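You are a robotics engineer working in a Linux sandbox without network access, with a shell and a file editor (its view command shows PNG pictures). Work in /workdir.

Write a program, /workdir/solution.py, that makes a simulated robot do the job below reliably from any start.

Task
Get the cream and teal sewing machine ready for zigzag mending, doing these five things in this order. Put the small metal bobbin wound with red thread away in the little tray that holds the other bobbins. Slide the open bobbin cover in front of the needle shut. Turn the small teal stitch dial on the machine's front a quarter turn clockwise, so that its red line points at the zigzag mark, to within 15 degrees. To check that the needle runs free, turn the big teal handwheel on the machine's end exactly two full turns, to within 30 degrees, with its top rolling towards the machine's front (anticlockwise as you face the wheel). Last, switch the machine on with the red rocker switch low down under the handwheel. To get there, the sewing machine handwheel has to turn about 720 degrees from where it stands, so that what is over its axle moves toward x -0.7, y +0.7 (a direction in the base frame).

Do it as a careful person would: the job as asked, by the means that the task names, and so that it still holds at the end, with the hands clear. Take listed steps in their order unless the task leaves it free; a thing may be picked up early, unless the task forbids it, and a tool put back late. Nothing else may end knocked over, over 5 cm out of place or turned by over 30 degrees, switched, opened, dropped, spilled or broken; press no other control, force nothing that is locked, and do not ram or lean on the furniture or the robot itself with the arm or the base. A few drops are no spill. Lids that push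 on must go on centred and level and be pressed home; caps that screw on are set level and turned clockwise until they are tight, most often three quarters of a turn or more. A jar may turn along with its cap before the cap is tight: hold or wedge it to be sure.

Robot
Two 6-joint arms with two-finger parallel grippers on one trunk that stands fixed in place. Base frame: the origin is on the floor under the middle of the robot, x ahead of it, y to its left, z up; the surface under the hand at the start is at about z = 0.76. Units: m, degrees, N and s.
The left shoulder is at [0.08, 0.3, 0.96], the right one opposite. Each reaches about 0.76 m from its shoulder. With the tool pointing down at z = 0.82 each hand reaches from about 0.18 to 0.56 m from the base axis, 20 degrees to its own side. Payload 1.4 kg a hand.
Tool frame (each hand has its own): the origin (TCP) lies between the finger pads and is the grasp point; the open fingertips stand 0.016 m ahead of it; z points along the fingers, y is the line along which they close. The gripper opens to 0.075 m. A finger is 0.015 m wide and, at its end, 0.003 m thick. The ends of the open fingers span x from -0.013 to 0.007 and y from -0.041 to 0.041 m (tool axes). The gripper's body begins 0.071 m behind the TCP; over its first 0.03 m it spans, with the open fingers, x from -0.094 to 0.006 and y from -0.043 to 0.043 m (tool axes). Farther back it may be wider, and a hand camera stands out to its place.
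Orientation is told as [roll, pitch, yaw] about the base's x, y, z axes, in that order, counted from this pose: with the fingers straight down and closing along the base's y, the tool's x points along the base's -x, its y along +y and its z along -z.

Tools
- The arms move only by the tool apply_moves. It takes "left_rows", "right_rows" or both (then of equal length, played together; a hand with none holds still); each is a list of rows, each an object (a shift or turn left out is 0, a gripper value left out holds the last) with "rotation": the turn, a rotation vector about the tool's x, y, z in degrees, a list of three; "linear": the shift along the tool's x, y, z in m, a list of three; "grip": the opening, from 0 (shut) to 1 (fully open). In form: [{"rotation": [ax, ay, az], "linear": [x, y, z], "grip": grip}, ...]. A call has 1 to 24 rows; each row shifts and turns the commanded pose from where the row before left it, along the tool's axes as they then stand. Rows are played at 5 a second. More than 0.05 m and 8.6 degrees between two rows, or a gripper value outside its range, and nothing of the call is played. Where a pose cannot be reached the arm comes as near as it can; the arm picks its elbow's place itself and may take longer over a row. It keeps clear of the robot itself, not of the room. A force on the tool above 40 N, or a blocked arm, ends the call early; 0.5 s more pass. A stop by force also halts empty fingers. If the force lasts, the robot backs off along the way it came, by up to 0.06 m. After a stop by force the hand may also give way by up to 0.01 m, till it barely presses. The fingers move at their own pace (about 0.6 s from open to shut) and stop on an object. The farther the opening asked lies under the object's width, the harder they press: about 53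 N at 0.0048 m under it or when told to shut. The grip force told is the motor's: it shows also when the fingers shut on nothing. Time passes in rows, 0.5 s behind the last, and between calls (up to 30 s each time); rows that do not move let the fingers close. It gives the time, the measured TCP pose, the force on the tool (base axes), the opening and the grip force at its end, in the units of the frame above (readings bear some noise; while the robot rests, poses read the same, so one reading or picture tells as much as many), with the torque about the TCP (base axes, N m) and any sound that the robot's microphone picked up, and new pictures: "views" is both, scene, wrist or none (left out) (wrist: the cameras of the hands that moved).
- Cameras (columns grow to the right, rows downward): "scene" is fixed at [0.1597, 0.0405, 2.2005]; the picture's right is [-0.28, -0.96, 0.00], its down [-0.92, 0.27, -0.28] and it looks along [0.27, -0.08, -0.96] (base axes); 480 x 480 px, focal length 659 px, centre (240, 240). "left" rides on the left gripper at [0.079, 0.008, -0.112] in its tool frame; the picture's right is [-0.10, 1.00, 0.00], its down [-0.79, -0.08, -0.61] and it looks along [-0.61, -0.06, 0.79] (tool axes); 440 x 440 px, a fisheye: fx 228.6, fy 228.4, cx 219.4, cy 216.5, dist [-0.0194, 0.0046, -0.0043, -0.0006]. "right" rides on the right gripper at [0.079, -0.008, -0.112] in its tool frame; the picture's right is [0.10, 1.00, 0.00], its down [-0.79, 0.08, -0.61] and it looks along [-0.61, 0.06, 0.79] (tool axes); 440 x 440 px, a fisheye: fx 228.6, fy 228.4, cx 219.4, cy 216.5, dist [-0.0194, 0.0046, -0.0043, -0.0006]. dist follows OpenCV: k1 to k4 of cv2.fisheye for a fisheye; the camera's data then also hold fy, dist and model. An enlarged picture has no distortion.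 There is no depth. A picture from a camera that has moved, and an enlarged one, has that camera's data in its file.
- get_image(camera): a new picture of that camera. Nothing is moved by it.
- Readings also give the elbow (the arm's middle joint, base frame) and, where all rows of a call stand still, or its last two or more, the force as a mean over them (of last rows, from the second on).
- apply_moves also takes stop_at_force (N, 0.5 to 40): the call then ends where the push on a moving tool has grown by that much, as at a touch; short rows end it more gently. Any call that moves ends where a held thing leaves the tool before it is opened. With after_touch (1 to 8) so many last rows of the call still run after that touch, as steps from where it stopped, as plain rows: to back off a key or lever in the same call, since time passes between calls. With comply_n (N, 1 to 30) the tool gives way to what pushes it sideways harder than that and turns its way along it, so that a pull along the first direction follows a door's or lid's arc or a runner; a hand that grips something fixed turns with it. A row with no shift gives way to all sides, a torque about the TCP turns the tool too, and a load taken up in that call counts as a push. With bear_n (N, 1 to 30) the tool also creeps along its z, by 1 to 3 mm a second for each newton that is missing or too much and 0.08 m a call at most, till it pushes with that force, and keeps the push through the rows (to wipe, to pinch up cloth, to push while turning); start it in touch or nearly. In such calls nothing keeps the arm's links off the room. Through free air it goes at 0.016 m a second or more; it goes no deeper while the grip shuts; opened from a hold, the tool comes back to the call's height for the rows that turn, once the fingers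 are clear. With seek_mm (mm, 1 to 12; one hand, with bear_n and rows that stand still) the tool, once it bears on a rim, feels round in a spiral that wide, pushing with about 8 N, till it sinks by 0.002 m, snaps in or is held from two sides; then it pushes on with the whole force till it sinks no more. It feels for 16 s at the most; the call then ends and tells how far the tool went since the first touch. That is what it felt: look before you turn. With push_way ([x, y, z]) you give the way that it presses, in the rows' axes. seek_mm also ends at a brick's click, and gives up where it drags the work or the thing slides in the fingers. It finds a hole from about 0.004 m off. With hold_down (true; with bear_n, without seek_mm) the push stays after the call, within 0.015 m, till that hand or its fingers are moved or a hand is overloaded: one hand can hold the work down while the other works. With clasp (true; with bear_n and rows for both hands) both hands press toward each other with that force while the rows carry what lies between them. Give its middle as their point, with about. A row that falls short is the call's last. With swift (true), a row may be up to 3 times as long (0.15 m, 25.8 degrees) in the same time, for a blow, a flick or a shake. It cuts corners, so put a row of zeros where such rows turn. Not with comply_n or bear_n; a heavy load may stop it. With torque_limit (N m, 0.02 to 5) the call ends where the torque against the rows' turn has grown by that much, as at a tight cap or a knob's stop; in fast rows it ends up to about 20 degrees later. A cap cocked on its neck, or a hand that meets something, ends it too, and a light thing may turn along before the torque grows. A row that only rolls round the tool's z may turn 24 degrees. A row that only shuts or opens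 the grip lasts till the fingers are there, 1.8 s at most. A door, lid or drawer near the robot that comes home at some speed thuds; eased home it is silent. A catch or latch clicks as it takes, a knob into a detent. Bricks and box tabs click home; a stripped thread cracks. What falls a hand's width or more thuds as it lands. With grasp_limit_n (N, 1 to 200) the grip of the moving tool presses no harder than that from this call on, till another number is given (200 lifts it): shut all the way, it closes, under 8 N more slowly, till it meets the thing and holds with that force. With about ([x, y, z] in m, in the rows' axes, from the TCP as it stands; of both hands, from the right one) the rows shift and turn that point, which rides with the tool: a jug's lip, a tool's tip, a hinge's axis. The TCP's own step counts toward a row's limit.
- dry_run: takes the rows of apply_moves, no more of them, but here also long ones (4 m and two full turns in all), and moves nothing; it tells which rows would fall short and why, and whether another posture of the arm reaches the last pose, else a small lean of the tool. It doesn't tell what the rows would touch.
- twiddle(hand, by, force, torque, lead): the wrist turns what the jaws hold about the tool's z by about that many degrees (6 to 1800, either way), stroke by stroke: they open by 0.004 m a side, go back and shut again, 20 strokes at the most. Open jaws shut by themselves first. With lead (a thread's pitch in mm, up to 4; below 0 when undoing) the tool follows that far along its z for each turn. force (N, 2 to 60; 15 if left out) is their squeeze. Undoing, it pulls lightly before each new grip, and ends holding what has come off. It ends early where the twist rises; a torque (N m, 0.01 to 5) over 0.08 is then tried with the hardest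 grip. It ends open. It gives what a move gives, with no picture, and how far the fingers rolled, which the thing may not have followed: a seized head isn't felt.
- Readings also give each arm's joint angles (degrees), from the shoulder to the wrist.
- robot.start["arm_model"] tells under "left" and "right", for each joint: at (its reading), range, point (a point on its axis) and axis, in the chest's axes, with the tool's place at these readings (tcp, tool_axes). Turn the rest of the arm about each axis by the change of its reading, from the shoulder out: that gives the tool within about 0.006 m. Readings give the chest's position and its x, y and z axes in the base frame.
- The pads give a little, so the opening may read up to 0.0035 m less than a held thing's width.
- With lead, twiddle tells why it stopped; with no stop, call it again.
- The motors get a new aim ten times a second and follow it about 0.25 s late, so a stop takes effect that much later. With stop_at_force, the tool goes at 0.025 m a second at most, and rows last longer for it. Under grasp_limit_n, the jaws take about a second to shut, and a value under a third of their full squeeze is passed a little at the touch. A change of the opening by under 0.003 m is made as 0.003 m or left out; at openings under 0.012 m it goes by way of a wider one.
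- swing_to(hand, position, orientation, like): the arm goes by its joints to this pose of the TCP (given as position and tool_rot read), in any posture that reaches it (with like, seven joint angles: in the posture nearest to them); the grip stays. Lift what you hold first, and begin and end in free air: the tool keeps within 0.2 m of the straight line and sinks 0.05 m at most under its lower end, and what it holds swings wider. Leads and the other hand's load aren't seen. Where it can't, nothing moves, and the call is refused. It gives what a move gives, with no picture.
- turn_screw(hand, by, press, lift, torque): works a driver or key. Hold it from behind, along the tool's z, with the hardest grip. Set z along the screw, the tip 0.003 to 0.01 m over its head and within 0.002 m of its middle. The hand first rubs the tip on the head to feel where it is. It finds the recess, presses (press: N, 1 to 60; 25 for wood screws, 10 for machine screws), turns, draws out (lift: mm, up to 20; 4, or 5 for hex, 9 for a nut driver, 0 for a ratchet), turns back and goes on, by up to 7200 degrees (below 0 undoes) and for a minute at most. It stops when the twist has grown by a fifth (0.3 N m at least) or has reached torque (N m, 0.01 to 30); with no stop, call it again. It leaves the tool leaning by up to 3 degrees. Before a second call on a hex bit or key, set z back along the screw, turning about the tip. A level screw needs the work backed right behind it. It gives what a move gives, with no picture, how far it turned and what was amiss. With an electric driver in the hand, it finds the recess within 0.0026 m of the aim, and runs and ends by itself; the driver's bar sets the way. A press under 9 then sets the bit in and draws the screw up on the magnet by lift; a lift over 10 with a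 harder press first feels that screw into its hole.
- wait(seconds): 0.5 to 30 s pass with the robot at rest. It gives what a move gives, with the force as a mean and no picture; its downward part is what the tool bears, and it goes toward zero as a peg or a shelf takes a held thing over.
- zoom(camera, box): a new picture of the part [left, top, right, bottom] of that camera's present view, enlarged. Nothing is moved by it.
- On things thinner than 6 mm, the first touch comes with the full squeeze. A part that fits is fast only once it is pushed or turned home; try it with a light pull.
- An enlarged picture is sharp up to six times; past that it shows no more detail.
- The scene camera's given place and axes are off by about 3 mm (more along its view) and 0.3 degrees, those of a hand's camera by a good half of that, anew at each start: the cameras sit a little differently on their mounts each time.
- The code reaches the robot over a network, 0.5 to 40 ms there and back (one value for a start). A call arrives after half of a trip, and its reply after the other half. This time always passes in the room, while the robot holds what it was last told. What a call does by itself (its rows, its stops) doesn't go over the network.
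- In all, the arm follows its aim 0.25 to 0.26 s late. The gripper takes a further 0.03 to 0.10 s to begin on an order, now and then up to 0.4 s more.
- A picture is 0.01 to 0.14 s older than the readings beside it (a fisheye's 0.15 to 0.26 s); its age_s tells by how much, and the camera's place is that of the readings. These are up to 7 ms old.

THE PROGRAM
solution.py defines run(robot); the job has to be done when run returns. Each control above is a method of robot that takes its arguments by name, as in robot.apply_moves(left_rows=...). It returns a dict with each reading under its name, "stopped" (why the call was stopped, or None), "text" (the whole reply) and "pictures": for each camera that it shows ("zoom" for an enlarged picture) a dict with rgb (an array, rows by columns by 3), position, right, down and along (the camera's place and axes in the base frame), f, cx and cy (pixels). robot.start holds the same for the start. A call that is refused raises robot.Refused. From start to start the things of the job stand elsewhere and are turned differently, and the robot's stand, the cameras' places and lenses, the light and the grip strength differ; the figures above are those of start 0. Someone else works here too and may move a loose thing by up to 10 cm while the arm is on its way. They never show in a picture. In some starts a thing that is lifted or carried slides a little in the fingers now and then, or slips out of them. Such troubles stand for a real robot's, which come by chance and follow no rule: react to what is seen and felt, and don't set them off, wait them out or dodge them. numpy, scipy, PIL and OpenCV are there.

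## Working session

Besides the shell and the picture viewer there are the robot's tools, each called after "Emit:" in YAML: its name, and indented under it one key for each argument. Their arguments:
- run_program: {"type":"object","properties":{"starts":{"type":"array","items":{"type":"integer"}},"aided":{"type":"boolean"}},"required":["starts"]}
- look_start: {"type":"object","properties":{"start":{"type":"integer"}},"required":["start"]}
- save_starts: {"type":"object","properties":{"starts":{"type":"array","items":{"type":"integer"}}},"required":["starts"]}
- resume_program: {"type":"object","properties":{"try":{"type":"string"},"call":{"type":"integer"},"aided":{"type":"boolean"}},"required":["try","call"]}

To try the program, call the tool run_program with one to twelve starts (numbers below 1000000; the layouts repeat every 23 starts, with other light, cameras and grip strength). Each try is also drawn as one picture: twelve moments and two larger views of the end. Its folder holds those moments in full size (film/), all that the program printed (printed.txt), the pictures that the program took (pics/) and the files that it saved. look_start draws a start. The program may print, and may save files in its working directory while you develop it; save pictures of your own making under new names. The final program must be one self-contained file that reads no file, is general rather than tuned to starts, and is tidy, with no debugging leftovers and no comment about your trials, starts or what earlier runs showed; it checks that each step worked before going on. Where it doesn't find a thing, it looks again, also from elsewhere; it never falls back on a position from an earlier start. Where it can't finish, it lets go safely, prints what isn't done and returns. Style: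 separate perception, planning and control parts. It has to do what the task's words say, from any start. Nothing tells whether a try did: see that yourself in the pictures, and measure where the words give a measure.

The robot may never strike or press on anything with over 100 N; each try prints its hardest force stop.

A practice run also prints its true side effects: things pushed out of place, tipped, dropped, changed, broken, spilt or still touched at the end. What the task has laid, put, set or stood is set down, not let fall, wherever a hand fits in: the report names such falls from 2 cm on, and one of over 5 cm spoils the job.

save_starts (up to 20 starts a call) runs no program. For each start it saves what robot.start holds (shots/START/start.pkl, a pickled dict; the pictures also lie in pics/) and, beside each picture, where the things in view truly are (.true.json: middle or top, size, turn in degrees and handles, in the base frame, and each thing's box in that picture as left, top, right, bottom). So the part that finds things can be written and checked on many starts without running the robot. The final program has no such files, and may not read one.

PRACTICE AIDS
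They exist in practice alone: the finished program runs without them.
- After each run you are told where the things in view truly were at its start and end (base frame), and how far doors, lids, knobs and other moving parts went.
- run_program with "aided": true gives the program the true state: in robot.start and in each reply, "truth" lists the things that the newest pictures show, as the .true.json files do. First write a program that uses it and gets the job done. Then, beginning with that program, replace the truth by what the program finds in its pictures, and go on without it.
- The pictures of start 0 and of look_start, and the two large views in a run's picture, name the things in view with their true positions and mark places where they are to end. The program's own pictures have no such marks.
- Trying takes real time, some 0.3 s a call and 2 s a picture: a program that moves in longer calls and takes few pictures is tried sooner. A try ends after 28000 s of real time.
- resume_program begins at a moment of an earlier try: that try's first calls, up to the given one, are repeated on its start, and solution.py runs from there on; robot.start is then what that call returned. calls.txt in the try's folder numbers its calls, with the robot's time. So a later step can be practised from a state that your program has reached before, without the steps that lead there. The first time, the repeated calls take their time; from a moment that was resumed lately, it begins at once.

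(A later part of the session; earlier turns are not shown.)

Emit:
run_program:
  starts: [1]
  aided: true

```text
start 1: the program ran to its end; ended at 2 s after 10 calls; force stops 0; side effects: none; picture: runs/003_start1/film.png
truly, at the start (base frame, m): bobbin middle [0.396, 0.276, 0.766], turned 170.0 degrees; bobbin tray top [0.37, 0.37, 0.763], turned 180.0 degrees; sewing machine bobbin cover middle [0.493, 0.34, 0.837], slid to 0.042 (shut 0.0, open 0.042); sewing machine stitch dial middle [0.54, 0.057, 0.96], turned to 0.0 degrees (shut 0.0, open 180.0); sewing machine handwheel middle [0.62, -0.012, 1.0], turned to -0.0 degrees (shut 0.0, open 360.0); sewing machine power switch middle [0.6, -0.004, 0.805], turned to -7.0 degrees (shut -7.0, open 7.0); bobbin middle [0.387, 0.35, 0.77], turned 90.0 degrees; bobbin middle [0.421, 0.35, 0.77], turned 90.0 degrees; bobbin tray middle [0.37, 0.37, 0.766], turned 180.0 degrees; bobbin middle [0.387, 0.39, 0.77], turned 90.0 degrees; bobbin middle [0.421, 0.39, 0.77], turned 90.0 degrees; bobbin middle [0.319, 0.35, 0.77], turned 90.0 degrees; bobbin middle [0.353, 0.39, 0.77], turned 90.0 degrees; bobbin middle [0.319, 0.39, 0.77], turned 90.0 degrees; thread spool middle [0.362, -0.17, 0.786], turned -180.0 degrees; pin cushion middle [0.502, -0.208, 0.78]
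truly, at the end (base frame, m): bobbin middle [0.396, 0.276, 0.766], turned 170.0 degrees; bobbin tray top [0.37, 0.37, 0.763], turned 180.0 degrees; sewing machine bobbin cover middle [0.493, 0.34, 0.837], slid to 0.042 (shut 0.0, open 0.042); sewing machine stitch dial middle [0.54, 0.057, 0.96], turned to 0.0 degrees (shut 0.0, open 180.0); sewing machine handwheel middle [0.62, -0.012, 1.0], turned to -0.0 degrees (shut 0.0, open 360.0); sewing machine power switch middle [0.6, -0.004, 0.805], turned to -7.0 degrees (shut -7.0, open 7.0); sewing machine start button middle [0.562, 0.338, 0.95], slid to -0.0 (shut 0.0, open 0.002); sewing machine speed slider middle [0.56, 0.232, 1.011], slid to 0.0 (shut 0.0, open 0.05); bobbin middle [0.387, 0.35, 0.77], turned 90.0 degrees; bobbin middle [0.421, 0.35, 0.77], turned 90.0 degrees; sewing machine needle bar middle [0.61, 0.339, 0.892], slid to 0.0 (shut 0.0, open 0.011); bobbin middle [0.387, 0.39, 0.77], turned 90.0 degrees; bobbin middle [0.319, 0.35, 0.77], turned 90.0 degrees; bobbin middle [0.421, 0.39, 0.77], turned 90.0 degrees; bobbin tray middle [0.37, 0.37, 0.766], turned 180.0 degrees; bobbin middle [0.353, 0.39, 0.77], turned 90.0 degrees
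truly, parts that move: sewing machine bobbin cover slides from 0 (shut) to 42 (open) mm: 42 at the start, 42 to 42 on the way, 42 at the end; sewing machine stitch dial turns from 0 (shut) to 180 (open) degrees: 0 at the start, 0 to 0 on the way, 0 at the end; sewing machine handwheel turns from 0 (shut) to 360 (open) degrees: -0 at the start, -0 to -0 on the way, -0 at the end; sewing machine power switch turns from -7 (shut) to 7 (open) degrees: -7 at the start, -7 to -7 on the way, -7 at the end; sewing machine start button slides from 0 (shut) to 2 (open) mm: -0 at the start, -0 to -0 on the way, -0 at the end; sewing machine speed slider slides from 0 (shut) to 50 (open) mm: 0 at the start, 0 to 0 on the way, 0 at the end; sewing machine needle bar slides from 0 (shut) to 11 (open) mm: 0 at the start, 0 to 0 on the way, 0 at the end
yaw': 90.0, 'tilt': 0, 'foot_top_z': [0.764, 0.776]}, {'name': 'thread spool', 'centre': [0.362, -0.17, 0.786], 'size': [0.029, 0.028, 0.052], 'yaw': -180.0, 'tilt': 0, 'foot_top_z': [0.76, 0.812]}, {'name': 'pin cushion', 'centre': [0.502, -0.208, 0.78], 'corners': [[0.523, -0.238, 0.782], [0.529, -0.185, 0.777], [0.481, -0.181, 0.779], [0.478, -0.232, 0.778]], 'top_z': 0.801}], 'pictures': {}}
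{'stopped': None, 'text': "clock: 1.5\nleft_position: [0.3957, 0.3009, 1.0028]\nleft_tool_rot: [-0.3, 0.2, 0.1]\nleft_wrist_force: [-6.6, -0.3, -3.2]\nleft_wrist_torque: [0.0, -0.05, 0.0]\nleft_finger_gap: 0.0749\nleft_finger_force: 0.1\nleft_joint angles: [-0.2, 25.1, 0.0, 68.6, 86.5, 89.7, -0.1]\nleft_elbow: [0.192, 0.301, 1.199]\nright_position: [0.3966, -0.3011, 1.0028]\nright_tool_rot: [0.2, 0.0, -0.1]\nright_wrist_force: [-6.9, -0.2, -3.3]\nright_wrist_torque: [-0.02, -0.08, -0.01]\nright_finger_gap: 0.0749\nright_finger_force: 0.1\nright_joint angles: [-0.3, 25.2, 0.0, 68.5, 86.4, 89.8, -0.2]\nright_elbow: [0.192, -0.301, 1.199]\nleft joints allow a turn about the tool's z of: [120.0, -120.0]\nright joints allow a turn about the tool's z of: [120.0, -120.0]\nchest position: [0.0, -0.0002, 0.9598]\nchest axes: [[1.0, 0.0, 0.0], [0.0, 1.0, 0.0], [0.0, 0.0, 1.0]]", 'clock': 1.5, 'left_position': [0.3957, 0.3009, 1.0028], 'left_tool_rot': [-0.3, 0.2, 0.1], 'left_wrist_force': [-6.6, -0.3, -3.2], 'left_wrist_torque': [0.0, -0.05, 0.0], 'left_finger_gap': 0.0749, 'left_finger_force': 0.1, 'left_joint angles': [-0.2, 25.1, 0.0, 68.6, 86.5, 89.7, -0.1], 'left_elbow': [0.192, 0.301, 1.199], 'right_position': [0.3966, -0.3011, 1.0028], 'right_tool_rot': [0.2, 0.0, -0.1], 'right_wrist_force': [-6.9, -0.2, -3.3], 'right_wrist_torque': [-0.02, -0.08, -0.01], 'right_finger_gap': 0.0749, 'right_finger_force': 0.1, 'right_joint angles': [-0.3, 25.2, 0.0, 68.5, 86.4, 89.8, -0.2], 'right_elbow': [0.192, -0.301, 1.199], "left joints allow a turn about the tool's z of": [120.0, -120.0], "right joints allow a turn about the tool's z of": [120.0, -120.0], 'chest position': [0.0, -0.0002, 0.9598], 'chest axes': [[1.0, 0.0, 0.0], [0.0, 1.0, 0.0], [0.0, 0.0, 1.0]]}
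1.65 times; it has an f, cx and cy of its own {'position': array([0.3162, 0.309 , 1.1158]), 'right': array([ 0.0954,  0.9954, -0.0038]), 'down': array([ 0.7898, -0.0734,  0.6089]), 'along': array([ 0.6059, -0.0611, -0.7932]), 'f': 376.9, 'cx': 218.4, 'cy': 211.3, 'age_s': 0.232, 'rgb': (440, 440, 3)}
['Refused', 'start']
```

```bash
cd /workdir; ls -R runs/003_start1; cut -c1-1500 runs/003_start1/printed.txt | head -40; cat runs/003_start1/calls.txt
```

```text
runs/003_start1:
calls.txt
film
film.png
pics
printed.txt
solution.py

runs/003_start1/film:
00_0s.png
01_0s.png
02_0s.png
03_2s.png
04_2s.png
05_2s.png
06_2s.png
07_2s.png
08_2s.png
09_2s.png
10_2s.png
11_2s.png

runs/003_start1/pics:
000_left.json
000_left.png
000_right.json
000_right.png
000_scene.json
000_scene.png
001_zoom.json
001_zoom.png
002_zoom.json
002_zoom.png
003_zoom.json
003_zoom.png
004_zoom.json
004_zoom.png
005_zoom.json
005_zoom.png
006_zoom.json
006_zoom.png
007_zoom.json
007_zoom.png
009_left.json
009_left.png
009_right.json
009_right.png
009_scene.json
009_scene.png
010_zoom.json
010_zoom.png
dict_keys(['stopped', 'text', 'clock', 'left_position', 'left_tool_rot', 'left_wrist_force', 'left_wrist_torque', 'left_finger_gap', 'left_finger_force', 'left_joint angles', 'left_elbow', 'right_position', 'right_tool_rot', 'right_wrist_force', 'right_wrist_torque', 'right_finger_gap', 'right_finger_force', 'right_joint angles', 'right_elbow', 'chest position', 'chest axes', 'truth', 'pictures', 'arm_model'])
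[{"name": "bobbin", "centre": [0.396, 0.276, 0.766], "size": [0.021, 0.021, 0.012], "yaw": 170.0, "tilt": 0, "foot_top_z": [0.76, 0.772]}, {"name": "bobbin tray", "top": [0.37, 0.37, 0.763], "size": [0.132, 0.072], "yaw": 180.0}, {"name": "sewing machine bobbin cover", "centre": [0.493, 0.34, 0.837], "handles": [[0.474, 0.34, 0.834]], "moves": "slides", "axis": [-1.0, 0.0, 0.0], "now": 0.042, "shut_open": [0.0, 0.042]}, {"name": "sewing machine stitch dial", "centre": [0.54, 0.057, 0.96], "handles": [[0.536, 0.057, 0.96]], "moves": "turns", "axis": [1.0, 0.0, 0.0], "pivot": [0.55, 0.057, 0.96], "now": 0.0, "shut_open": [0.0, 180.0]}, {"name": "sewing machine handwheel", "centre": [0.62, -0.012, 1.0], "handles": [[0.62, -0.013, 1.0]], "moves": "turns", "axis": [0.0, -1.0, 0.0], "pivot": [0.62, 0.0, 1.0], "now": -0.0, "shut_open": [0.0, 360.0]}, {"name": "sewing machine power switch", "centre": [0.6, -0.004, 0.805], "handles": [[0.6, -0.007, 0.794]], "moves": "turns", "axis": [-1.0, 0.0, 0.0], "pivot": [0.6, -0.004, 0.805], "now": -7.0, "shut_open": [-7.0, 7.0]}, {"name": "bobbin", "centre": [0.387, 0.35, 0.77], "size": [0.021, 0.021, 0.012], "yaw": 90.0, "tilt": 0, "foot_top_z": [0.764, 0.776]}, {"name": "bobbin", "centre": [0.421, 0.35, 0.77], "size": [0.021, 0.021, 0.012], "yaw": 90.0, "tilt": 0, "foot_top_z": [0.764, 0.776]}, {"name": "bobbin tray", "centre": [0.37, 0.37, 0.766], "size": [0.15, 0.09, 0.012], "yaw": 180.0, "tilt": 0, "foot_top_z": [0.76, 0.772]}, {"name": "b
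bobbin 6.00 times; it has an f, cx and cy of its own {'position': array([ 0.5587, -0.5079,  1.6659]), 'right': array([0.9763, 0.2165, 0.    ]), 'down': array([ 0.1631, -0.7354, -0.6577]), 'along': array([-0.1424,  0.6421, -0.7533]), 'f': 3765.7, 'cx': 210.0, 'cy': 276.0, 'age_s': 0.134, 'rgb': (480, 480, 3)}
bobbin tray 6.00 times; it has an f, cx and cy of its own {'position': array([ 0.5587, -0.5079,  1.6659]), 'right': array([0.9763, 0.2165, 0.    ]), 'down': array([ 0.1631, -0.7354, -0.6577]), 'along': array([-0.1424,  0.6421, -0.7533]), 'f': 3765.7, 'cx': 228.0, 'cy': 486.0, 'age_s': 0.121, 'rgb': (480, 480, 3)}
sewing machine bobbin cover 6.00 times; it has an f, cx and cy of its own {'position': array([ 0.5587, -0.5079,  1.6659]), 'right': array([0.9763, 0.2165, 0.    ]), 'down': array([ 0.1631, -0.7354, -0.6577]), 'along': array([-0.1424,  0.6421, -0.7533]), 'f': 3765.7, 'cx': -138.0, 'cy': 528.0, 'age_s': 0.108, 'rgb': (480, 480, 3)}
sewing machine stitch dial 6.00 times; it has an f, cx and cy of its own {'position': array([ 0.5587, -0.5079,  1.6659]), 'right': array([0.9763, 0.2165, 0.    ]), 'down': array([ 0.1631, -0.7354, -0.6577]), 'along': array([-0.1424,  0.6421, -0.7533]), 'f': 3765.7, 'cx': -192.0, 'cy': 48.0, 'age_s': 0.128, 'rgb': (480, 480, 3)}
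sewing machine handwheel 6.00 times; it has an f, cx and cy of its own {'position': array([ 0.5587, -0.5079,  1.6659]), 'right': array([0.9763, 0.2165, 0.    ]), 'down': array([ 0.1631, -0.7354, -0.6577]), 'along': array([-0.1424,  0.6421, -0.7533]), 'f': 3765.7, 'cx': -534.0, 'cy': -144.0, 'age_s': 0.114, 'rgb': (480, 480, 3)}
sewing machine power switch 6.00 times; it has an f, cx and cy of its own {'position': array([ 0.5587, -0.5079,  1.6659]), 'right': array([0.9763, 0.2165, 0.    ]), 'down': array([ 0.1631, -0.7354, -0.6577]), 'along': array([-0.1424,  0.6421, -0.7533]), 'f': 3765.7, 'cx': -342.0, 'cy': -546.0, 'age_s': 0.111, 'rgb': (480, 480, 3)}
bobbin tray 6.00 times; it has an f, cx and cy of its own {'position': array([ 0.5587, -0.5079,  1.6659]), 'right': array([0.9763, 0.2165, 0.    ]), 'down': array([ 0.1631, -0.7354, -0.6577]), 'along': array([-0.1424,  0.6421, -0.7533]), 'f': 3765.7, 'cx': 228.0, 'cy': 492.0, 'age_s': 0.131, 'rgb': (480, 480, 3)}
{'stopped': None, 'text': 'right hand would fall short: row 1, 2, 3 (row 1: joint 4 at its end (1 is at the shoulder); short by 0.075 m and 0.0 degrees; no clear posture reaches the last pose from here)', 'right hand would fall short': 'row 1, 2, 3 (row 1: joint 4 at its end (1 is at the shoulder); short by 0.075 m and 0.0 degrees; no clear posture reaches the last pose from here)', 'truth': [{'name': 'bobbin', 'centre': [0.396, 0.276, 0.766], 'size': [0.021, 0.021, 0.012], 'yaw': 170.0, 'tilt': 0, 'foot_top_z': [0.76, 0.772]}, {'name': 'bobbin tray', 'top': [0.37, 0.37, 0.763], 'size': [0.132, 0.072], 'yaw': 180.0}, {'name': 'sewing machine bobbin cover', 'centre': [0.493, 0.34, 0.837], 'handles': [[0.474, 0.34, 0.834]], 'moves': 'slides', 'axis': [-1.0, 0.0, 0.0], 'now': 0.042, 'shut_open': [0.0, 0.042]}, {'name':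 'sewing machine stitch dial', 'centre': [0.54, 0.057, 0.96], 'handles': [[0.536, 0.057, 0.96]], 'moves': 'turns', 'axis': [1.0, 0.0, 0.0], 'pivot': [0.55, 0.057, 0.96], 'now': 0.0, 'shut_open': [0.0, 180.0]}, {'name': 'sewing machine handwheel', 'centre': [0.62, -0.012, 1.0], 'handles': [[0.62, -0.013, 1.0]], 'moves': 'turns', 'axis': [0.0, -1.0, 0.0], 'pivot': [0.62, 0.0, 1.0], 'now': -0.0, 'shut_open': [0.0, 360.0]}, {'name': 'sewing machine power switch', 'centre': [0.6, -0.004, 0.805], 'handles': [[0.6, -0.007, 0.794]], 'moves': 'turns', 'axis': [-1.0, 0.0, 0.0], 'pivot': [0.6, -0.004, 0.805], 'now': -7.0, 'shut_open': [-7.0, 7.0]}, {'name': 'bobbin', 'centre'
{'stopped': None, 'text': "clock: 1.5\nleft_position: [0.3957, 0.3009, 1.0028]\nleft_tool_rot: [-0.3, 0.2, 0.1]\nleft_wrist_force: [-6.6, -0.3, -3.2]\nleft_wrist_torque: [0.0, -0.05, 0.0]\nleft_finger_gap: 0.0749\nleft_finger_force: 0.1\nleft_joint angles: [-0.2, 25.1, 0.0, 68.6, 86.5, 89.7, -0.1]\nleft_elbow: [0.192, 0.301, 1.199]\nright_position: [0.3966, -0.3011, 1.0028]\nright_tool_rot: [0.2, 0.0, -0.1]\nright_wrist_force: [-6.9, -0.2, -3.3]\nright_wrist_torque: [-0.02, -0.08, -0.01]\nright_finger_gap: 0.0749\nright_finger_force: 0.1\nright_joint angles: [-0.3, 25.2, 0.0, 68.5, 86.4, 89.8, -0.2]\nright_elbow: [0.192, -0.301, 1.199]\nleft joints allow a turn about the tool's z of: [120.0, -120.0]\nright joints allow a turn about the tool's z of: [120.0, -120.0]\nchest position: [0.0, -0.0002, 0.9598]\nchest axes: [[1.0, 0.0, 0.0], [0.0, 1.0, 0.0], [0.0, 0.0, 1.0]]", 'clock': 1.5, 'left_position': [0.3957, 0.3009, 1.0028], 'left_tool_rot': [-0.3, 0.2, 0.1], 'left_wrist_force': [-6.6, -0.3, -3.2], 'left_wrist_torque': [0.0, -0.05, 0.0], 'left_finger_gap': 0.0749, 'left_finger_force': 0.1, 'left_joint angles':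 [-0.2, 25.1, 0.0, 68.6, 86.5, 89.7, -0.1], 'left_elbow': [0.192, 0.301, 1.199], 'right_position': [0.3966, -0.3011, 1.0028], 'right_tool_rot': [0.2, 0.0, -0.1], 'right_wrist_force': [-6.9, -0.2, -3.3], 'right_wrist_torque': [-0.02, -0.08, -0.01], 'right_finger_gap': 0.0749, 'right_finger_force': 0.1, 'right_joint angles': [-0.3, 25.2, 0.0, 68.5, 86.4, 89.8, -0.2], 'righ
1.65 times; it has an f, cx and cy of its own {'position': array([0.3162, 0.309 , 1.1158]), 'right': array([ 0.0954,  0.9954, -0.0038]), 'down': array([ 0.7898, -0.0734,  0.6089]), 'along': array([ 0.6059, -0.0611, -0.7932]), 'f': 376.9, 'cx': 218.4, 'cy': 211.3, 'age_s': 0.232, 'rgb': (440, 440, 3)}
['Refused', 'start']
1 0.0 s zoom
2 0.1 s zoom
3 0.1 s zoom
4 0.1 s zoom
5 0.1 s zoom
6 0.1 s zoom
7 0.2 s zoom
8 0.2 s dry_run
9 1.5 s apply_moves
10 1.5 s zoom
```

View /workdir/runs/003_start1/film.png

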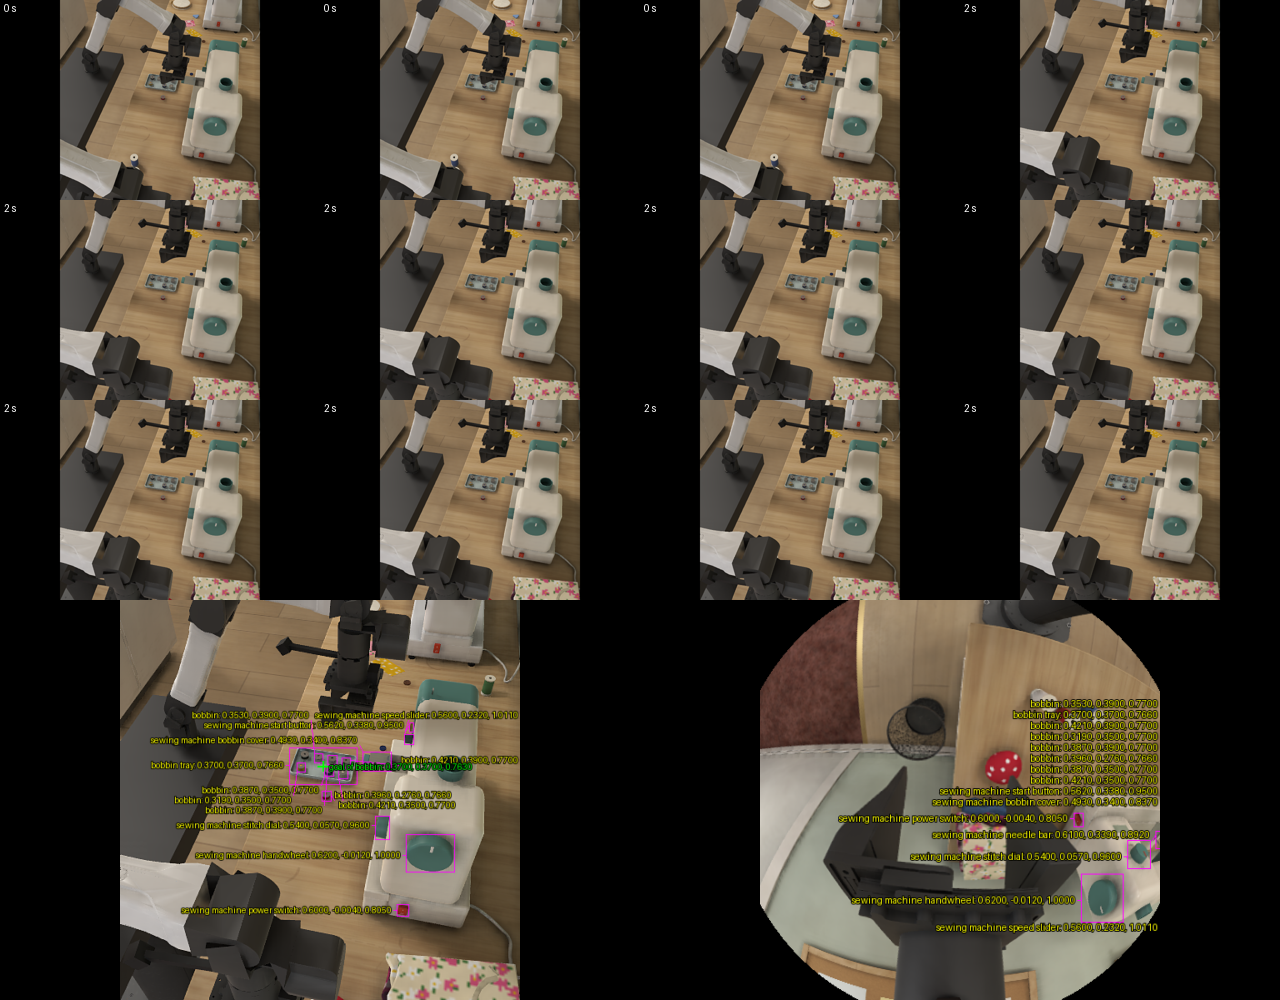

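```bash
cd /workdir; cat > dev/tile.py <<'E'
import sys, numpy as np, cv2, glob, os
from PIL import Image
def tile(files,out,cols=3,size=None):
    ims=[]
    for f in files:
        im=np.array(Image.open(f).convert('RGB'))
        s=size or 480
        if im.shape[0]!=s or im.shape[1]!=s:
            k=s/max(im.shape[:2]); im=cv2.resize(im,None,fx=k,fy=k,interpolation=cv2.INTER_CUBIC if k>1 else cv2.INTER_AREA)
            c=np.zeros((s,s,3),np.uint8); c[:im.shape[0],:im.shape[1]]=im[:s,:s]; im=c
        im=np.ascontiguousarray(im)
        cv2.putText(im,(f.split('/')[1] if f.startswith('runs') else '')+' '+os.path.basename(f)[:-4],(3,14),0,0.45,(255,255,0),1)
        ims.append(im)
    while len(ims)%cols: ims.append(ims[0]*0)
    Image.fromarray(np.vstack([np.hstack(ims[i:i+cols]) for i in range(0,len(ims),cols)])).save(out)
if __name__=='__main__':
    tile(sys.argv[4:],sys.argv[1],int(sys.argv[2]),int(sys.argv[3]))
E
python3 dev/tile.py view/a.png 3 480 runs/003_start1/pics/00[1-6]_zoom.png runs/003_start1/pics/009_left.png runs/003_start1/pics/010_zoom.png runs/003_start1/pics/009_right.png
```

```text
(no output)
```

View /workdir/view/a.png

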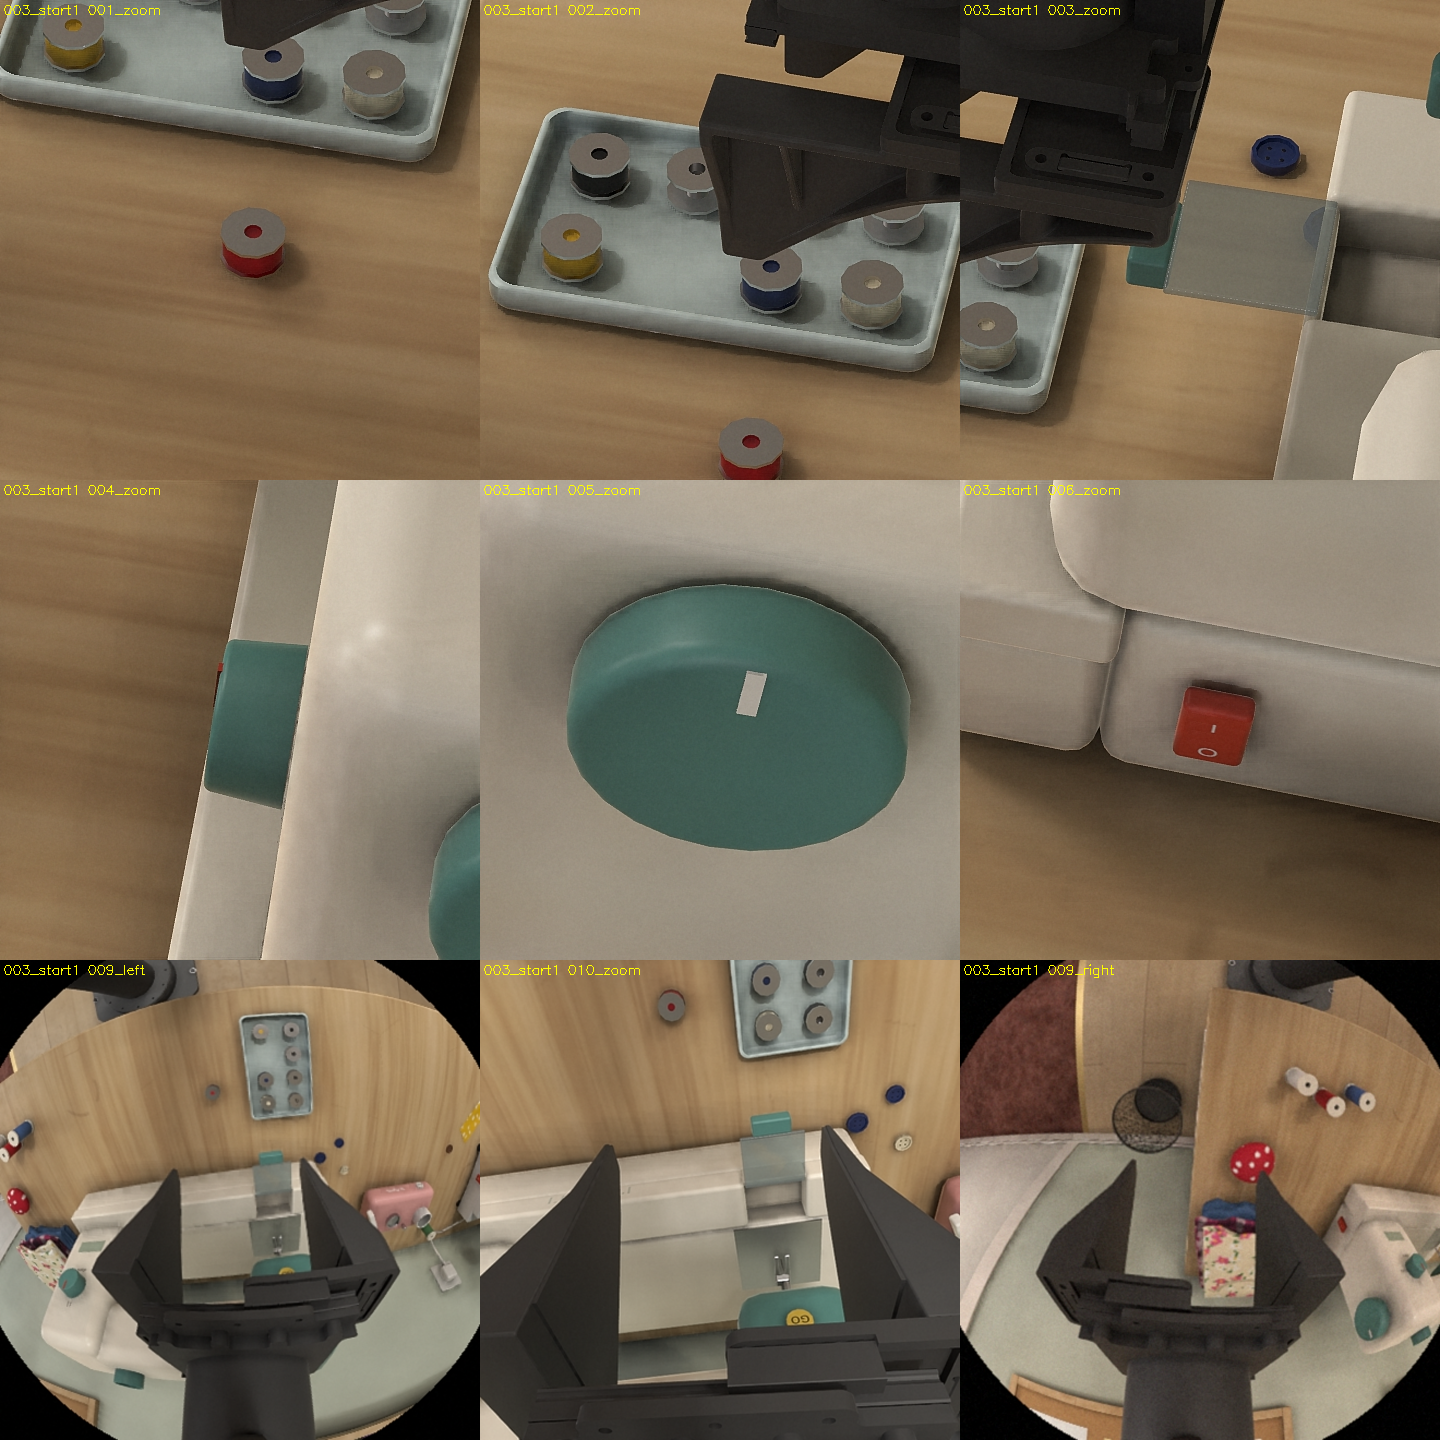

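```bash
cd /workdir; cat > dev/kin0.py <<'E'
import pickle, numpy as np, json
from scipy.spatial.transform import Rotation as Rot
np.set_printoptions(precision=4,suppress=True,linewidth=150)
def zero(m,qz):
    P=np.array(m['point']);A=np.array(m['axis']);at=np.array(m['at'])
    T=np.eye(4); out=[]
    for i in range(7):
        p=T[:3,:3]@P[i]+T[:3,3]; a=T[:3,:3]@A[i]
        out.append((p,a))
        if np.linalg.norm(A[i])<.5: continue
        R=Rot.from_rotvec(A[i]/np.linalg.norm(A[i])*np.radians(qz[i]-at[i])).as_matrix()
        M=np.eye(4);M[:3,:3]=R;M[:3,3]=P[i]-R@P[i]
        T=T@M
    return out,T[:3,:3]@m['tcp']+T[:3,3],T[:3,:3]@np.array(m['tool_axes']).T
for s in (0,1,8):
    st=pickle.load(open(f'shots/{s}/start.pkl','rb'))
    for h in ('left','right'):
        o,t,R=zero(st['arm_model'][h],[0,90,0,0,0,90,0])
        print(s,h,[ (p.round(4).tolist(),a.round(2).tolist()) for p,a in o],t,R.round(3).tolist())
# layouts in machine frame
seen={}
for s in range(23):
    T=json.load(open(f'shots/{s}/pics/000_scene.true.json'))['things']
    w=[t for t in T if 'handwheel' in t['name']][0]
    ym=-np.array(w['axis']);ym/=np.linalg.norm(ym);xm=np.cross(ym,[0,0,1]);o=np.array(w['pivot'])*[1,1,0]
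    M=np.array([xm,ym,[0,0,1]])
    key=(tuple(o[:2]),round(np.degrees(np.arctan2(xm[1],xm[0]))))
    seen.setdefault(key,[]).append(s)
    if s in(0,1,7,9):
        print(s,[(t['name'],(M@(np.array(t.get('centre',t.get('top')))-o)).round(3).tolist()) for t in T if t['name'][:6] in('folded','thread','pin cu')])
    b=[t for t in T if t['name']=='bobbin'][0]
    print(s,'bobbin',(M@(np.array(b['centre'])-o)).round(3),end='; ')
print()
for k,v in seen.items(): print(k,v)
st=pickle.load(open(f'shots/0/start.pkl','rb'))
for s in range(6):
    st=pickle.load(open(f'shots/{s}/start.pkl','rb'))
    for h in ('left','right'):
        c=st['pictures'][h]; R=Rot.from_euler('xyz',st[h+'_tool_rot'],degrees=True).as_matrix()@np.diag([-1,1,-1.])
        print(s,h,R.T@(c['position']-st[h+'_position']),R.T@c['along'],R.T@c['right'],c['f'],c['cx'],c['cy'],c['dist'])
E
python3 dev/kin0.py
```

```text
0 left [([0.06, 0.3, -0.0409], [0.0, 0.0, -1.0]), ([0.08, 0.3, 0.0], [-0.0, 1.0, 0.0]), ([0.08, 0.3, 0.0], [0.0, 0.0, 0.0]), ([0.344, 0.3, 0.0], [-0.0, 1.0, 0.0]), ([0.5889, 0.3, 0.06], [-0.0, 1.0, 0.0]), ([0.6629, 0.3001, 0.0996], [-0.0, -0.0, 1.0]), ([0.6982, 0.3, 0.0601], [-1.0, 0.0, -0.0])] [0.8292 0.3    0.0161] [[0.0, 0.0, 1.0], [-0.0, 1.0, -0.0], [-1.0, -0.0, 0.0]]
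0 right [([0.06, -0.3, -0.0409], [0.0, 0.0, 1.0]), ([0.08, -0.3, 0.0], [-0.0, 1.0, 0.0]), ([0.08, -0.3, 0.0], [0.0, 0.0, 0.0]), ([0.3439, -0.3, 0.0], [-0.0, 1.0, 0.0]), ([0.589, -0.3, 0.0601], [-0.0, 1.0, 0.0]), ([0.6629, -0.3, 0.0995], [-0.0, -0.0, -1.0]), ([0.6983, -0.2999, 0.06], [1.0, 0.0, 0.0])] [ 0.8293 -0.2999  0.016 ] [[0.0, -0.0, 1.0], [-0.0, 1.0, 0.0], [-1.0, -0.0, 0.0]]
1 left [([0.06, 0.3, -0.0409], [0.0, 0.0, -1.0]), ([0.08, 0.3, 0.0], [-0.0, 1.0, 0.0]), ([0.08, 0.3, 0.0], [0.0, 0.0, 0.0]), ([0.3439, 0.3, -0.0], [-0.0, 1.0, 0.0]), ([0.589, 0.3, 0.0601], [-0.0, 1.0, 0.0]), ([0.663, 0.3, 0.0995], [0.0, 0.0, 1.0]), ([0.6983, 0.3, 0.06], [-1.0, -0.0, 0.0])] [0.8293 0.3001 0.016 ] [[-0.0, -0.0, 1.0], [-0.0, 1.0, 0.0], [-1.0, -0.0, -0.0]]
1 right [([0.06, -0.3, -0.0409], [0.0, 0.0, 1.0]), ([0.08, -0.3, 0.0], [-0.0, 1.0, 0.0]), ([0.08, -0.3, 0.0], [0.0, 0.0, 0.0]), ([0.344, -0.3, -0.0], [-0.0, 1.0, 0.0]), ([0.589, -0.2999, 0.0599], [-0.0, 1.0, -0.0]), ([0.6629, -0.3, 0.0994], [-0.0, -0.0, -1.0]), ([0.6983, -0.3, 0.0599], [1.0, 0.0, -0.0])] [ 0.8293 -0.2999  0.0159] [[-0.0, -0.0, 1.0], [-0.0, 1.0, 0.0], [-1.0, -0.0, -0.0]]
8 left [([0.06, 0.3, -0.0409], [0.0, 0.0, -1.0]), ([0.08, 0.3, 0.0], [0.0, 1.0, 0.0]), ([0.08, 0.3, 0.0], [0.0, 0.0, 0.0]), ([0.344, 0.2999, 0.0], [0.0, 1.0, -0.0]), ([0.589, 0.3, 0.06], [0.0, 1.0, -0.0]), ([0.6631, 0.3, 0.0996], [0.0, -0.0, 1.0]), ([0.6984, 0.3, 0.06], [-1.0, 0.0, 0.0])] [0.8294 0.2999 0.016 ] [[-0.0, 0.0, 1.0], [0.0, 1.0, -0.0], [-1.0, 0.0, -0.0]]
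8 right [([0.06, -0.3, -0.0409], [0.0, 0.0, 1.0]), ([0.08, -0.3, 0.0], [0.0, 1.0, 0.0]), ([0.08, -0.3, 0.0], [0.0, 0.0, 0.0]), ([0.344, -0.3, -0.0], [0.0, 1.0, -0.0]), ([0.589, -0.2999, 0.0598], [0.0, 1.0, -0.0]), ([0.663, -0.3, 0.0993], [-0.0, 0.0, -1.0]), ([0.6983, -0.3001, 0.0598], [1.0, -0.0, -0.0])] [ 0.8292 -0.3     0.0158] [[-0.0, 0.0, 1.0], [-0.0, 1.0, -0.0], [-1.0, -0.0, -0.0]]
0 [('pin cushion', [-0.118, -0.209, 0.78]), ('folded top', [0.079, -0.182, 0.836]), ('folded shirt', [0.078, -0.188, 0.813]), ('folded jeans', [0.074, -0.185, 0.78]), ('thread spool', [-0.238, -0.12, 0.786]), ('thread spool', [-0.258, -0.17, 0.786]), ('thread spool', [-0.258, -0.07, 0.786])]
0 bobbin [-0.25   0.235  0.766]; 1 [('thread spool', [-0.258, -0.17, 0.786]), ('pin cushion', [-0.118, -0.208, 0.78])]
1 bobbin [-0.224  0.276  0.766]; 2 bobbin [-0.227  0.282  0.766]; 3 bobbin [-0.234  0.295  0.766]; 4 bobbin [-0.221  0.25   0.766]; 5 bobbin [-0.238  0.293  0.766]; 6 bobbin [-0.228  0.264  0.766]; 7 [('thread spool', [-0.258, -0.17, 0.786]), ('pin cushion', [-0.118, -0.208, 0.78])]
7 bobbin [-0.251  0.253  0.766]; 8 bobbin [-0.244  0.271  0.766]; 9 [('thread spool', [-0.258, -0.17, 0.786]), ('thread spool', [-0.238, -0.12, 0.786])]
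9 bobbin [-0.226  0.231  0.766]; 10 bobbin [-0.249  0.262  0.766]; 11 bobbin [-0.247  0.279  0.766]; 12 bobbin [-0.24   0.263  0.766]; 13 bobbin [-0.235  0.29   0.766]; 14 bobbin [-0.225  0.261  0.766]; 15 bobbin [-0.228  0.264  0.766]; 16 bobbin [-0.25   0.237  0.766]; 17 bobbin [-0.228  0.264  0.766]; 18 bobbin [-0.246  0.24   0.766]; 19 bobbin [-0.228  0.296  0.766]; 20 bobbin [-0.24   0.231  0.766]; 21 bobbin [-0.227  0.245  0.766]; 22 bobbin [-0.226  0.283  0.766]; 
((np.float64(0.58), np.float64(-0.226)), -45) [0, 4]
((np.float64(0.62), np.float64(0.0)), 0) [1, 20]
((np.float64(0.72), np.float64(-0.05)), 0) [2]
((np.float64(0.651), np.float64(-0.156)), -45) [3, 5, 6, 11, 15, 17, 19]
((np.float64(0.67), np.float64(0.05)), 0) [7, 14]
((np.float64(0.67), np.float64(-0.15)), 0) [8]
((np.float64(0.77), np.float64(-0.05)), 0) [9, 12, 18]
((np.float64(0.72), np.float64(0.0)), 0) [10, 16]
((np.float64(0.72), np.float64(-0.1)), 0) [13, 22]
((np.float64(0.67), np.float64(-0.05)), 0) [21]
0 left [ 0.078   0.0082 -0.1129] [-0.6079 -0.0596  0.7917] [-0.0989  0.9951 -0.0011] 228.6 219.4 216.5 [-0.0194  0.0046 -0.0043 -0.0006]
0 right [ 0.079  -0.0089 -0.1124] [-0.6084  0.0603  0.7913] [ 0.0969  0.9953 -0.0013] 228.6 219.4 216.5 [-0.0194  0.0046 -0.0043 -0.0006]
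1 left [ 0.0797  0.0076 -0.1127] [-0.6079 -0.0595  0.7918] [-0.0975  0.9952 -0.0002] 228.6 219.4 216.5 [-0.0194  0.0046 -0.0043 -0.0006]
1 right [ 0.0786 -0.0073 -0.1121] [-0.6089  0.0612  0.7909] [ 0.0976  0.9952 -0.0019] 228.6 219.4 216.5 [-0.0194  0.0046 -0.0043 -0.0006]
2 left [ 0.0798  0.0072 -0.1124] [-0.6097 -0.0586  0.7905] [-0.0956  0.9954 -0.    ] 228.6 219.4 216.5 [-0.0194  0.0046 -0.0043 -0.0006]
2 right [ 0.0791 -0.0068 -0.1124] [-0.609   0.0596  0.791 ] [0.0986 0.9951 0.0009] 228.6 219.4 216.5 [-0.0194  0.0046 -0.0043 -0.0006]
3 left [ 0.08    0.0082 -0.1125] [-0.6099 -0.0591  0.7903] [-0.0976  0.9952 -0.001 ] 228.6 219.4 216.5 [-0.0194  0.0046 -0.0043 -0.0006]
3 right [ 0.0783 -0.0074 -0.112 ] [-0.6101  0.0609  0.79  ] [ 0.0983  0.9952 -0.0009] 228.6 219.4 216.5 [-0.0194  0.0046 -0.0043 -0.0006]
4 left [ 0.0778  0.0079 -0.1126] [-0.6109 -0.0595  0.7895] [-0.0966  0.9953  0.0002] 228.6 219.4 216.5 [-0.0194  0.0046 -0.0043 -0.0006]
4 right [ 0.0797 -0.0091 -0.1123] [-0.6101  0.0603  0.7901] [ 0.0975  0.9952 -0.0007] 228.6 219.4 216.5 [-0.0194  0.0046 -0.0043 -0.0006]
5 left [ 0.0782  0.0085 -0.1127] [-0.6091 -0.0602  0.7909] [-0.0969  0.9953  0.0011] 228.6 219.4 216.5 [-0.0194  0.0046 -0.0043 -0.0006]
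5 right [ 0.0787 -0.0088 -0.1123] [-0.6093  0.0589  0.7906] [0.0981 0.9952 0.0016] 228.6 219.4 216.5 [-0.0194  0.0046 -0.0043 -0.0006]
```

```bash
cd /workdir; cat > dev/base.py <<'E'
import numpy as np, cv2, pickle, json, math
from scipy.spatial.transform import Rotation as Rot
np.set_printoptions(precision=4,suppress=True,linewidth=160)
DOWN=np.diag([-1.,1,-1])
R0=np.array([[0,0,1.],[0,1,0],[-1,0,0]])
SIDE={'left':-1,'right':1}
LO=np.array([-148,-88,2,-88,2,-118.]);HI=np.array([173,118,175,88,178,118.])
WT=np.array([0.044,0,0.1663])
def rv(v): return Rot.from_rotvec(np.asarray(v,float),degrees=True).as_matrix()
def Rx(a): return rv([a,0,0])
def Ry(a): return rv([0,a,0])
def Rz(a): return rv([0,0,a])
def logr(R): return Rot.from_matrix(R).as_rotvec(degrees=True)
def unit(v): v=np.asarray(v,float); return v/np.linalg.norm(v)
def fk(h,q,full=False):
    s=SIDE[h]; A=Rz(s*q[0]); p0=np.array([0.06,-0.3*s,0.96]); p1=p0+A@[0.02,0,0]
    A=A@Ry(q[1]-90); p2=p1+A@[0.264,0,0]
    A=A@Ry(q[2]); p3=p2+A@[0.245,0,0.06]
    A=A@Ry(q[3]); p4=p3+A@[0.074,0,0]
    R=A@Rz(-s*(q[4]-90))@Rx(s*q[5])@R0
    p=p4+R@WT
    return (p,R,[p1,p2,p3,p4]) if full else (p,R)
def ik(h,p,R):
    s=SIDE[h]; W=p-R@WT-np.array([0.06,-0.3*s,0.96])
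    a=math.degrees(math.atan2(W[1],W[0])); M=Rz(-a)@R@R0.T
    z=M[:,0]; yaw=math.degrees(math.asin(np.clip(z[1],-1,1))); pit=math.degrees(math.atan2(-z[2],z[0]))
    N=Rz(-yaw)@Ry(-pit)@M; roll=math.degrees(math.atan2(N[2,1],N[1,1]))
    r=math.hypot(W[0],W[1])-0.02-0.074*math.cos(math.radians(pit)); zz=W[2]+0.074*math.sin(math.radians(pit))
    L1=0.264;L2=math.hypot(.245,.06);d=math.hypot(r,zz)
    c=(d*d-L1*L1-L2*L2)/(2*L1*L2)
    if abs(c)>1: return None
    b=math.acos(c); e=math.atan2(zz,r)+math.atan2(L2*math.sin(b),L1+L2*math.cos(b))
    q2=90-math.degrees(e); q3=math.degrees(b+math.atan2(.06,.245))
    return np.array([s*a,q2,q3,pit-(q2-90)-q3,90-s*yaw,s*roll])
def ok(q,m=0): return q is not None and np.all(q>LO+m) and np.all(q<HI-m)
def aim(az,el,roll=0):
    "tool z at azimuth az, pitched down by el; roll about tool z"
    return Rz(az)@Ry(el)@R0@Rz(roll)
def pose(r,h): return np.array(r[h+'_position']),Rot.from_euler('xyz',r[h+'_tool_rot'],degrees=True).as_matrix()@DOWN
def joints(r,h): return np.delete(np.array(r[h+'_joint angles']),2)
def q7(q): return [float(x) for x in np.insert(q,2,0)]
def rpy(R): return [float(x) for x in Rot.from_matrix(R@DOWN).as_euler('xyz',degrees=True)]
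def rows_between(poses,step=0.03,turn=6):
    rows=[]
    for (p0,A),(p1,B) in zip(poses[:-1],poses[1:]):
        w=logr(A.T@B); n=max(1,math.ceil(max(np.linalg.norm(p1-p0)/step,np.linalg.norm(w)/turn)))
        for k in range(n):
            C=A@rv(w*k/n)
            rows.append(dict(linear=(C.T@(p1-p0)/n).tolist(),rotation=(w/n).tolist()))
    return rows
def proj(P,c):
    d=np.asarray(P,float)-c['position']; X=d@np.array([c['right'],c['down'],c['along']]).T
    if c.get('model')=='fisheye':
        r=np.hypot(X[...,0],X[...,1])+1e-12; t=np.arctan2(r,X[...,2]); k=c['dist']
        td=t*(1+k[0]*t**2+k[1]*t**4+k[2]*t**6+k[3]*t**8)
        return np.stack([c['cx']+c['f']*td*X[...,0]/r,c['cy']+c['fy']*td*X[...,1]/r],-1)
    return np.stack([c['cx']+c['f']*X[...,0]/X[...,2],c['cy']+c['f']*X[...,1]/X[...,2]],-1)
def true_frame(T):
    w=[t for t in T if 'handwheel' in t['name']][0]
    ym=unit(-np.array(w['axis']));xm=np.cross(ym,[0,0,1])
    return np.array(w['pivot'])*[1,1,0],np.array([xm,ym,[0,0,1]]).T
def loadpic(f):
    from PIL import Image
    c=json.load(open(f[:-4]+'.json'))
    c={k:(np.array(v) if isinstance(v,list) else v) for k,v in c.items()}
    c['rgb']=np.array(Image.open(f).convert('RGB')); return c
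class Rig:
    def __init__(s,robot): s.robot=robot; s.r=robot.start
    def play(s,h,rows,**k):
        for i in range(0,len(rows),24):
            s.r=s.robot.apply_moves(**{h+'_rows':rows[i:i+24]},**k)
            if s.r['stopped']: print('STOP',s.r['stopped']); break
        return s.r
    def line(s,h,p,R,step=0.03,turn=6,**k):
        return s.play(h,rows_between([pose(s.r,h),(p,R)],step,turn),**k)
    def jmove(s,h,q,**k):
        q0=joints(s.r,h); n=max(1,int(np.abs(q-q0).max()/3)+1)
        return s.play(h,rows_between([fk(h,q0+(q-q0)*i/n) for i in range(n+1)],0.045,8),**k)
    def err(s,h,p,R):
        a,A=pose(s.r,h); return (a-p)*1000,logr(A@R.T)
E
cat > dev/t_reach.py <<'E'
import sys; sys.path.insert(0,'dev')
from base import *
st=pickle.load(open('shots/0/start.pkl','rb'))
for h in SIDE:
    p,R=pose(st,h); q=joints(st,h); print(q,ik(h,p,R),fk(h,q)[0]-p,logr(fk(h,q)[1].T@R))
    q=np.array([10,30,80,-20,50,40.]); print(ik(h,*fk(h,q)))
L={0:(0.58,-0.226,-45),3:(0.651,-0.156,-45),1:(.62,0,0),2:(.72,-.05,0),7:(.67,.05,0),8:(.67,-.15,0),9:(.77,-.05,0),10:(.72,0,0),13:(.72,-.1,0),21:(.67,-.05,0)}
TIP=np.array([0,0,0.016])
def feas(h,pts,R,M,o):
    for P in pts:
        q=ik(h,M@P+o-R@TIP,R)
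        if not ok(q,3) or q[2]<13.76+25: return False
    return True
for s,(x,y,a) in L.items():
    o=np.array([x,y,0]);M=Rz(a)
    pts=[np.array([.025*np.cos(t),-0.024,1+.025*np.sin(t)]) for t in np.linspace(0,6.28,8)]
    out=[]
    for roll in(-90,-45,0,45,90):
        b=[az for az in range(0,91,5) if feas('right',pts,M@aim(az,0,roll),M,o)]
        out.append((roll,max(b) if b else None))
    sw=[]
    for roll in(-90,-45,0,45,90):
        b=[az for az in range(0,91,5) if feas('right',[np.array([-.02,-.008,.812])],M@aim(az,20,roll),M,o)]
        sw.append((roll,max(b) if b else None))
    cv=[(el,roll,min(b),max(b)) for el in (20,30,45) for roll in (0,90,-90) for b in [[az for az in range(-60,61,5) if feas('left',[np.array([-.108,.34,.834]),np.array([-.16,.34,.834])],M@aim(az,el,roll),M,o)]] if b]
    print(s,'wheel',out,'\n  switch',sw,'\n  cover',cv)
E
python3 dev/t_reach.py
```

```text
[-0.1 26.1 92.2 62.1 90.2 -0.4] [-0.1301 26.0652 92.3147 62.0189 90.2023 -0.3301] [ 0.0002 -0.0001  0.0003] [-0.0021 -0.001  -0.1   ]
[ 10.  30.  80. -20.  50.  40.]
[-0.3 26.8 93.4 59.9 90.2 -0.3] [-0.2588 26.7306 93.4468 59.8217 90.2    -0.2588] [-0.0002 -0.0003 -0.0002] [ 0.0005 -0.101   0.0004]
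[ 10.  30.  80. -20.  50.  40.]
0 wheel [(-90, 90), (-45, 90), (0, 90), (45, 90), (90, 90)] 
  switch [(-90, 90), (-45, 90), (0, 90), (45, 90), (90, 90)] 
  cover [(20, 0, -5, 60), (20, 90, -10, 50), (20, -90, 5, 60), (30, 0, 15, 40), (30, 90, -5, 45), (30, -90, 10, 60)]
3 wheel [(-90, 90), (-45, 90), (0, 90), (45, 90), (90, 90)] 
  switch [(-90, 90), (-45, 90), (0, 90), (45, 90), (90, 90)] 
  cover [(20, 90, 20, 25), (20, -90, 45, 50)]
1 wheel [(-90, 90), (-45, 90), (0, 85), (45, 80), (90, 75)] 
  switch [(-90, 70), (-45, 90), (0, 90), (45, 85), (90, 80)] 
  cover [(20, 0, -60, 60), (20, 90, -30, 60), (20, -90, -60, 40), (30, 0, -60, 60), (30, 90, -25, 60), (30, -90, -60, 35), (45, 0, -60, 60), (45, 90, -20, 60), (45, -90, -60, 30)]
2 wheel [(-90, 70), (-45, 65), (0, 55), (45, 45), (90, 45)] 
  switch [(-90, 65), (-45, 75), (0, 65), (45, 55), (90, 55)] 
  cover [(20, 0, -60, 60), (20, 90, -40, 60), (20, -90, -60, 35), (30, 0, -60, 60), (30, 90, -35, 60), (30, -90, -60, 30), (45, 0, -60, 60), (45, 90, -30, 55), (45, -90, -55, 25)]
7 wheel [(-90, 85), (-45, 80), (0, 65), (45, 60), (90, 55)] 
  switch [(-90, 70), (-45, 85), (0, 75), (45, 65), (90, 65)] 
  cover [(20, 0, -60, 60), (20, 90, -25, 60), (20, -90, -60, 50), (30, 0, -60, 60), (30, 90, -20, 60), (30, -90, -60, 40), (45, 0, -60, 60), (45, 90, -15, 60), (45, -90, -55, 35)]
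8 wheel [(-90, 75), (-45, 75), (0, 75), (45, 65), (90, 60)] 
  switch [(-90, 55), (-45, 80), (0, 75), (45, 70), (90, 65)] 
  cover [(20, 0, -60, 60), (20, 90, -50, 55), (20, -90, -60, 25), (30, 0, -60, 60), (30, 90, -45, 55), (30, -90, -60, 15), (45, 0, -60, 60), (45, 90, -40, 55), (45, -90, -60, 15)]
9 wheel [(-90, 50), (-45, 40), (0, 25), (45, 20), (90, 20)] 
  switch [(-90, 60), (-45, 55), (0, 40), (45, 35), (90, 35)] 
  cover [(20, 0, -60, 60), (20, 90, -40, 55), (20, -90, -55, 40), (30, 0, -60, 60), (30, 90, -35, 50), (30, -90, -50, 30), (45, 0, -50, 50), (45, 90, -30, 40), (45, -90, -45, 25)]
10 wheel [(-90, 70), (-45, 65), (0, 50), (45, 45), (90, 40)] 
  switch [(-90, 65), (-45, 70), (0, 60), (45, 50), (90, 50)] 
  cover [(20, 0, -60, 60), (20, 90, -35, 60), (20, -90, -60, 45), (30, 0, -60, 60), (30, 90, -25, 60), (30, -90, -55, 35), (45, 0, -60, 60), (45, 90, -20, 60), (45, -90, -50, 30)]
13 wheel [(-90, 75), (-45, 65), (0, 55), (45, 50), (90, 45)] 
  switch [(-90, 60), (-45, 75), (0, 65), (45, 55), (90, 55)] 
  cover [(20, 0, -60, 60), (20, 90, -45, 55), (20, -90, -60, 30), (30, 0, -60, 60), (30, 90, -40, 55), (30, -90, -60, 25), (45, 0, -60, 60), (45, 90, -35, 50), (45, -90, -60, 20)]
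21 wheel [(-90, 85), (-45, 85), (0, 75), (45, 65), (90, 60)] 
  switch [(-90, 65), (-45, 85), (0, 80), (45, 70), (90, 70)] 
  cover [(20, 0, -60, 60), (20, 90, -40, 60), (20, -90, -60, 35), (30, 0, -60, 60), (30, 90, -30, 60), (30, -90, -60, 30), (45, 0, -60, 60), (45, 90, -30, 60), (45, -90, -60, 25)]
```

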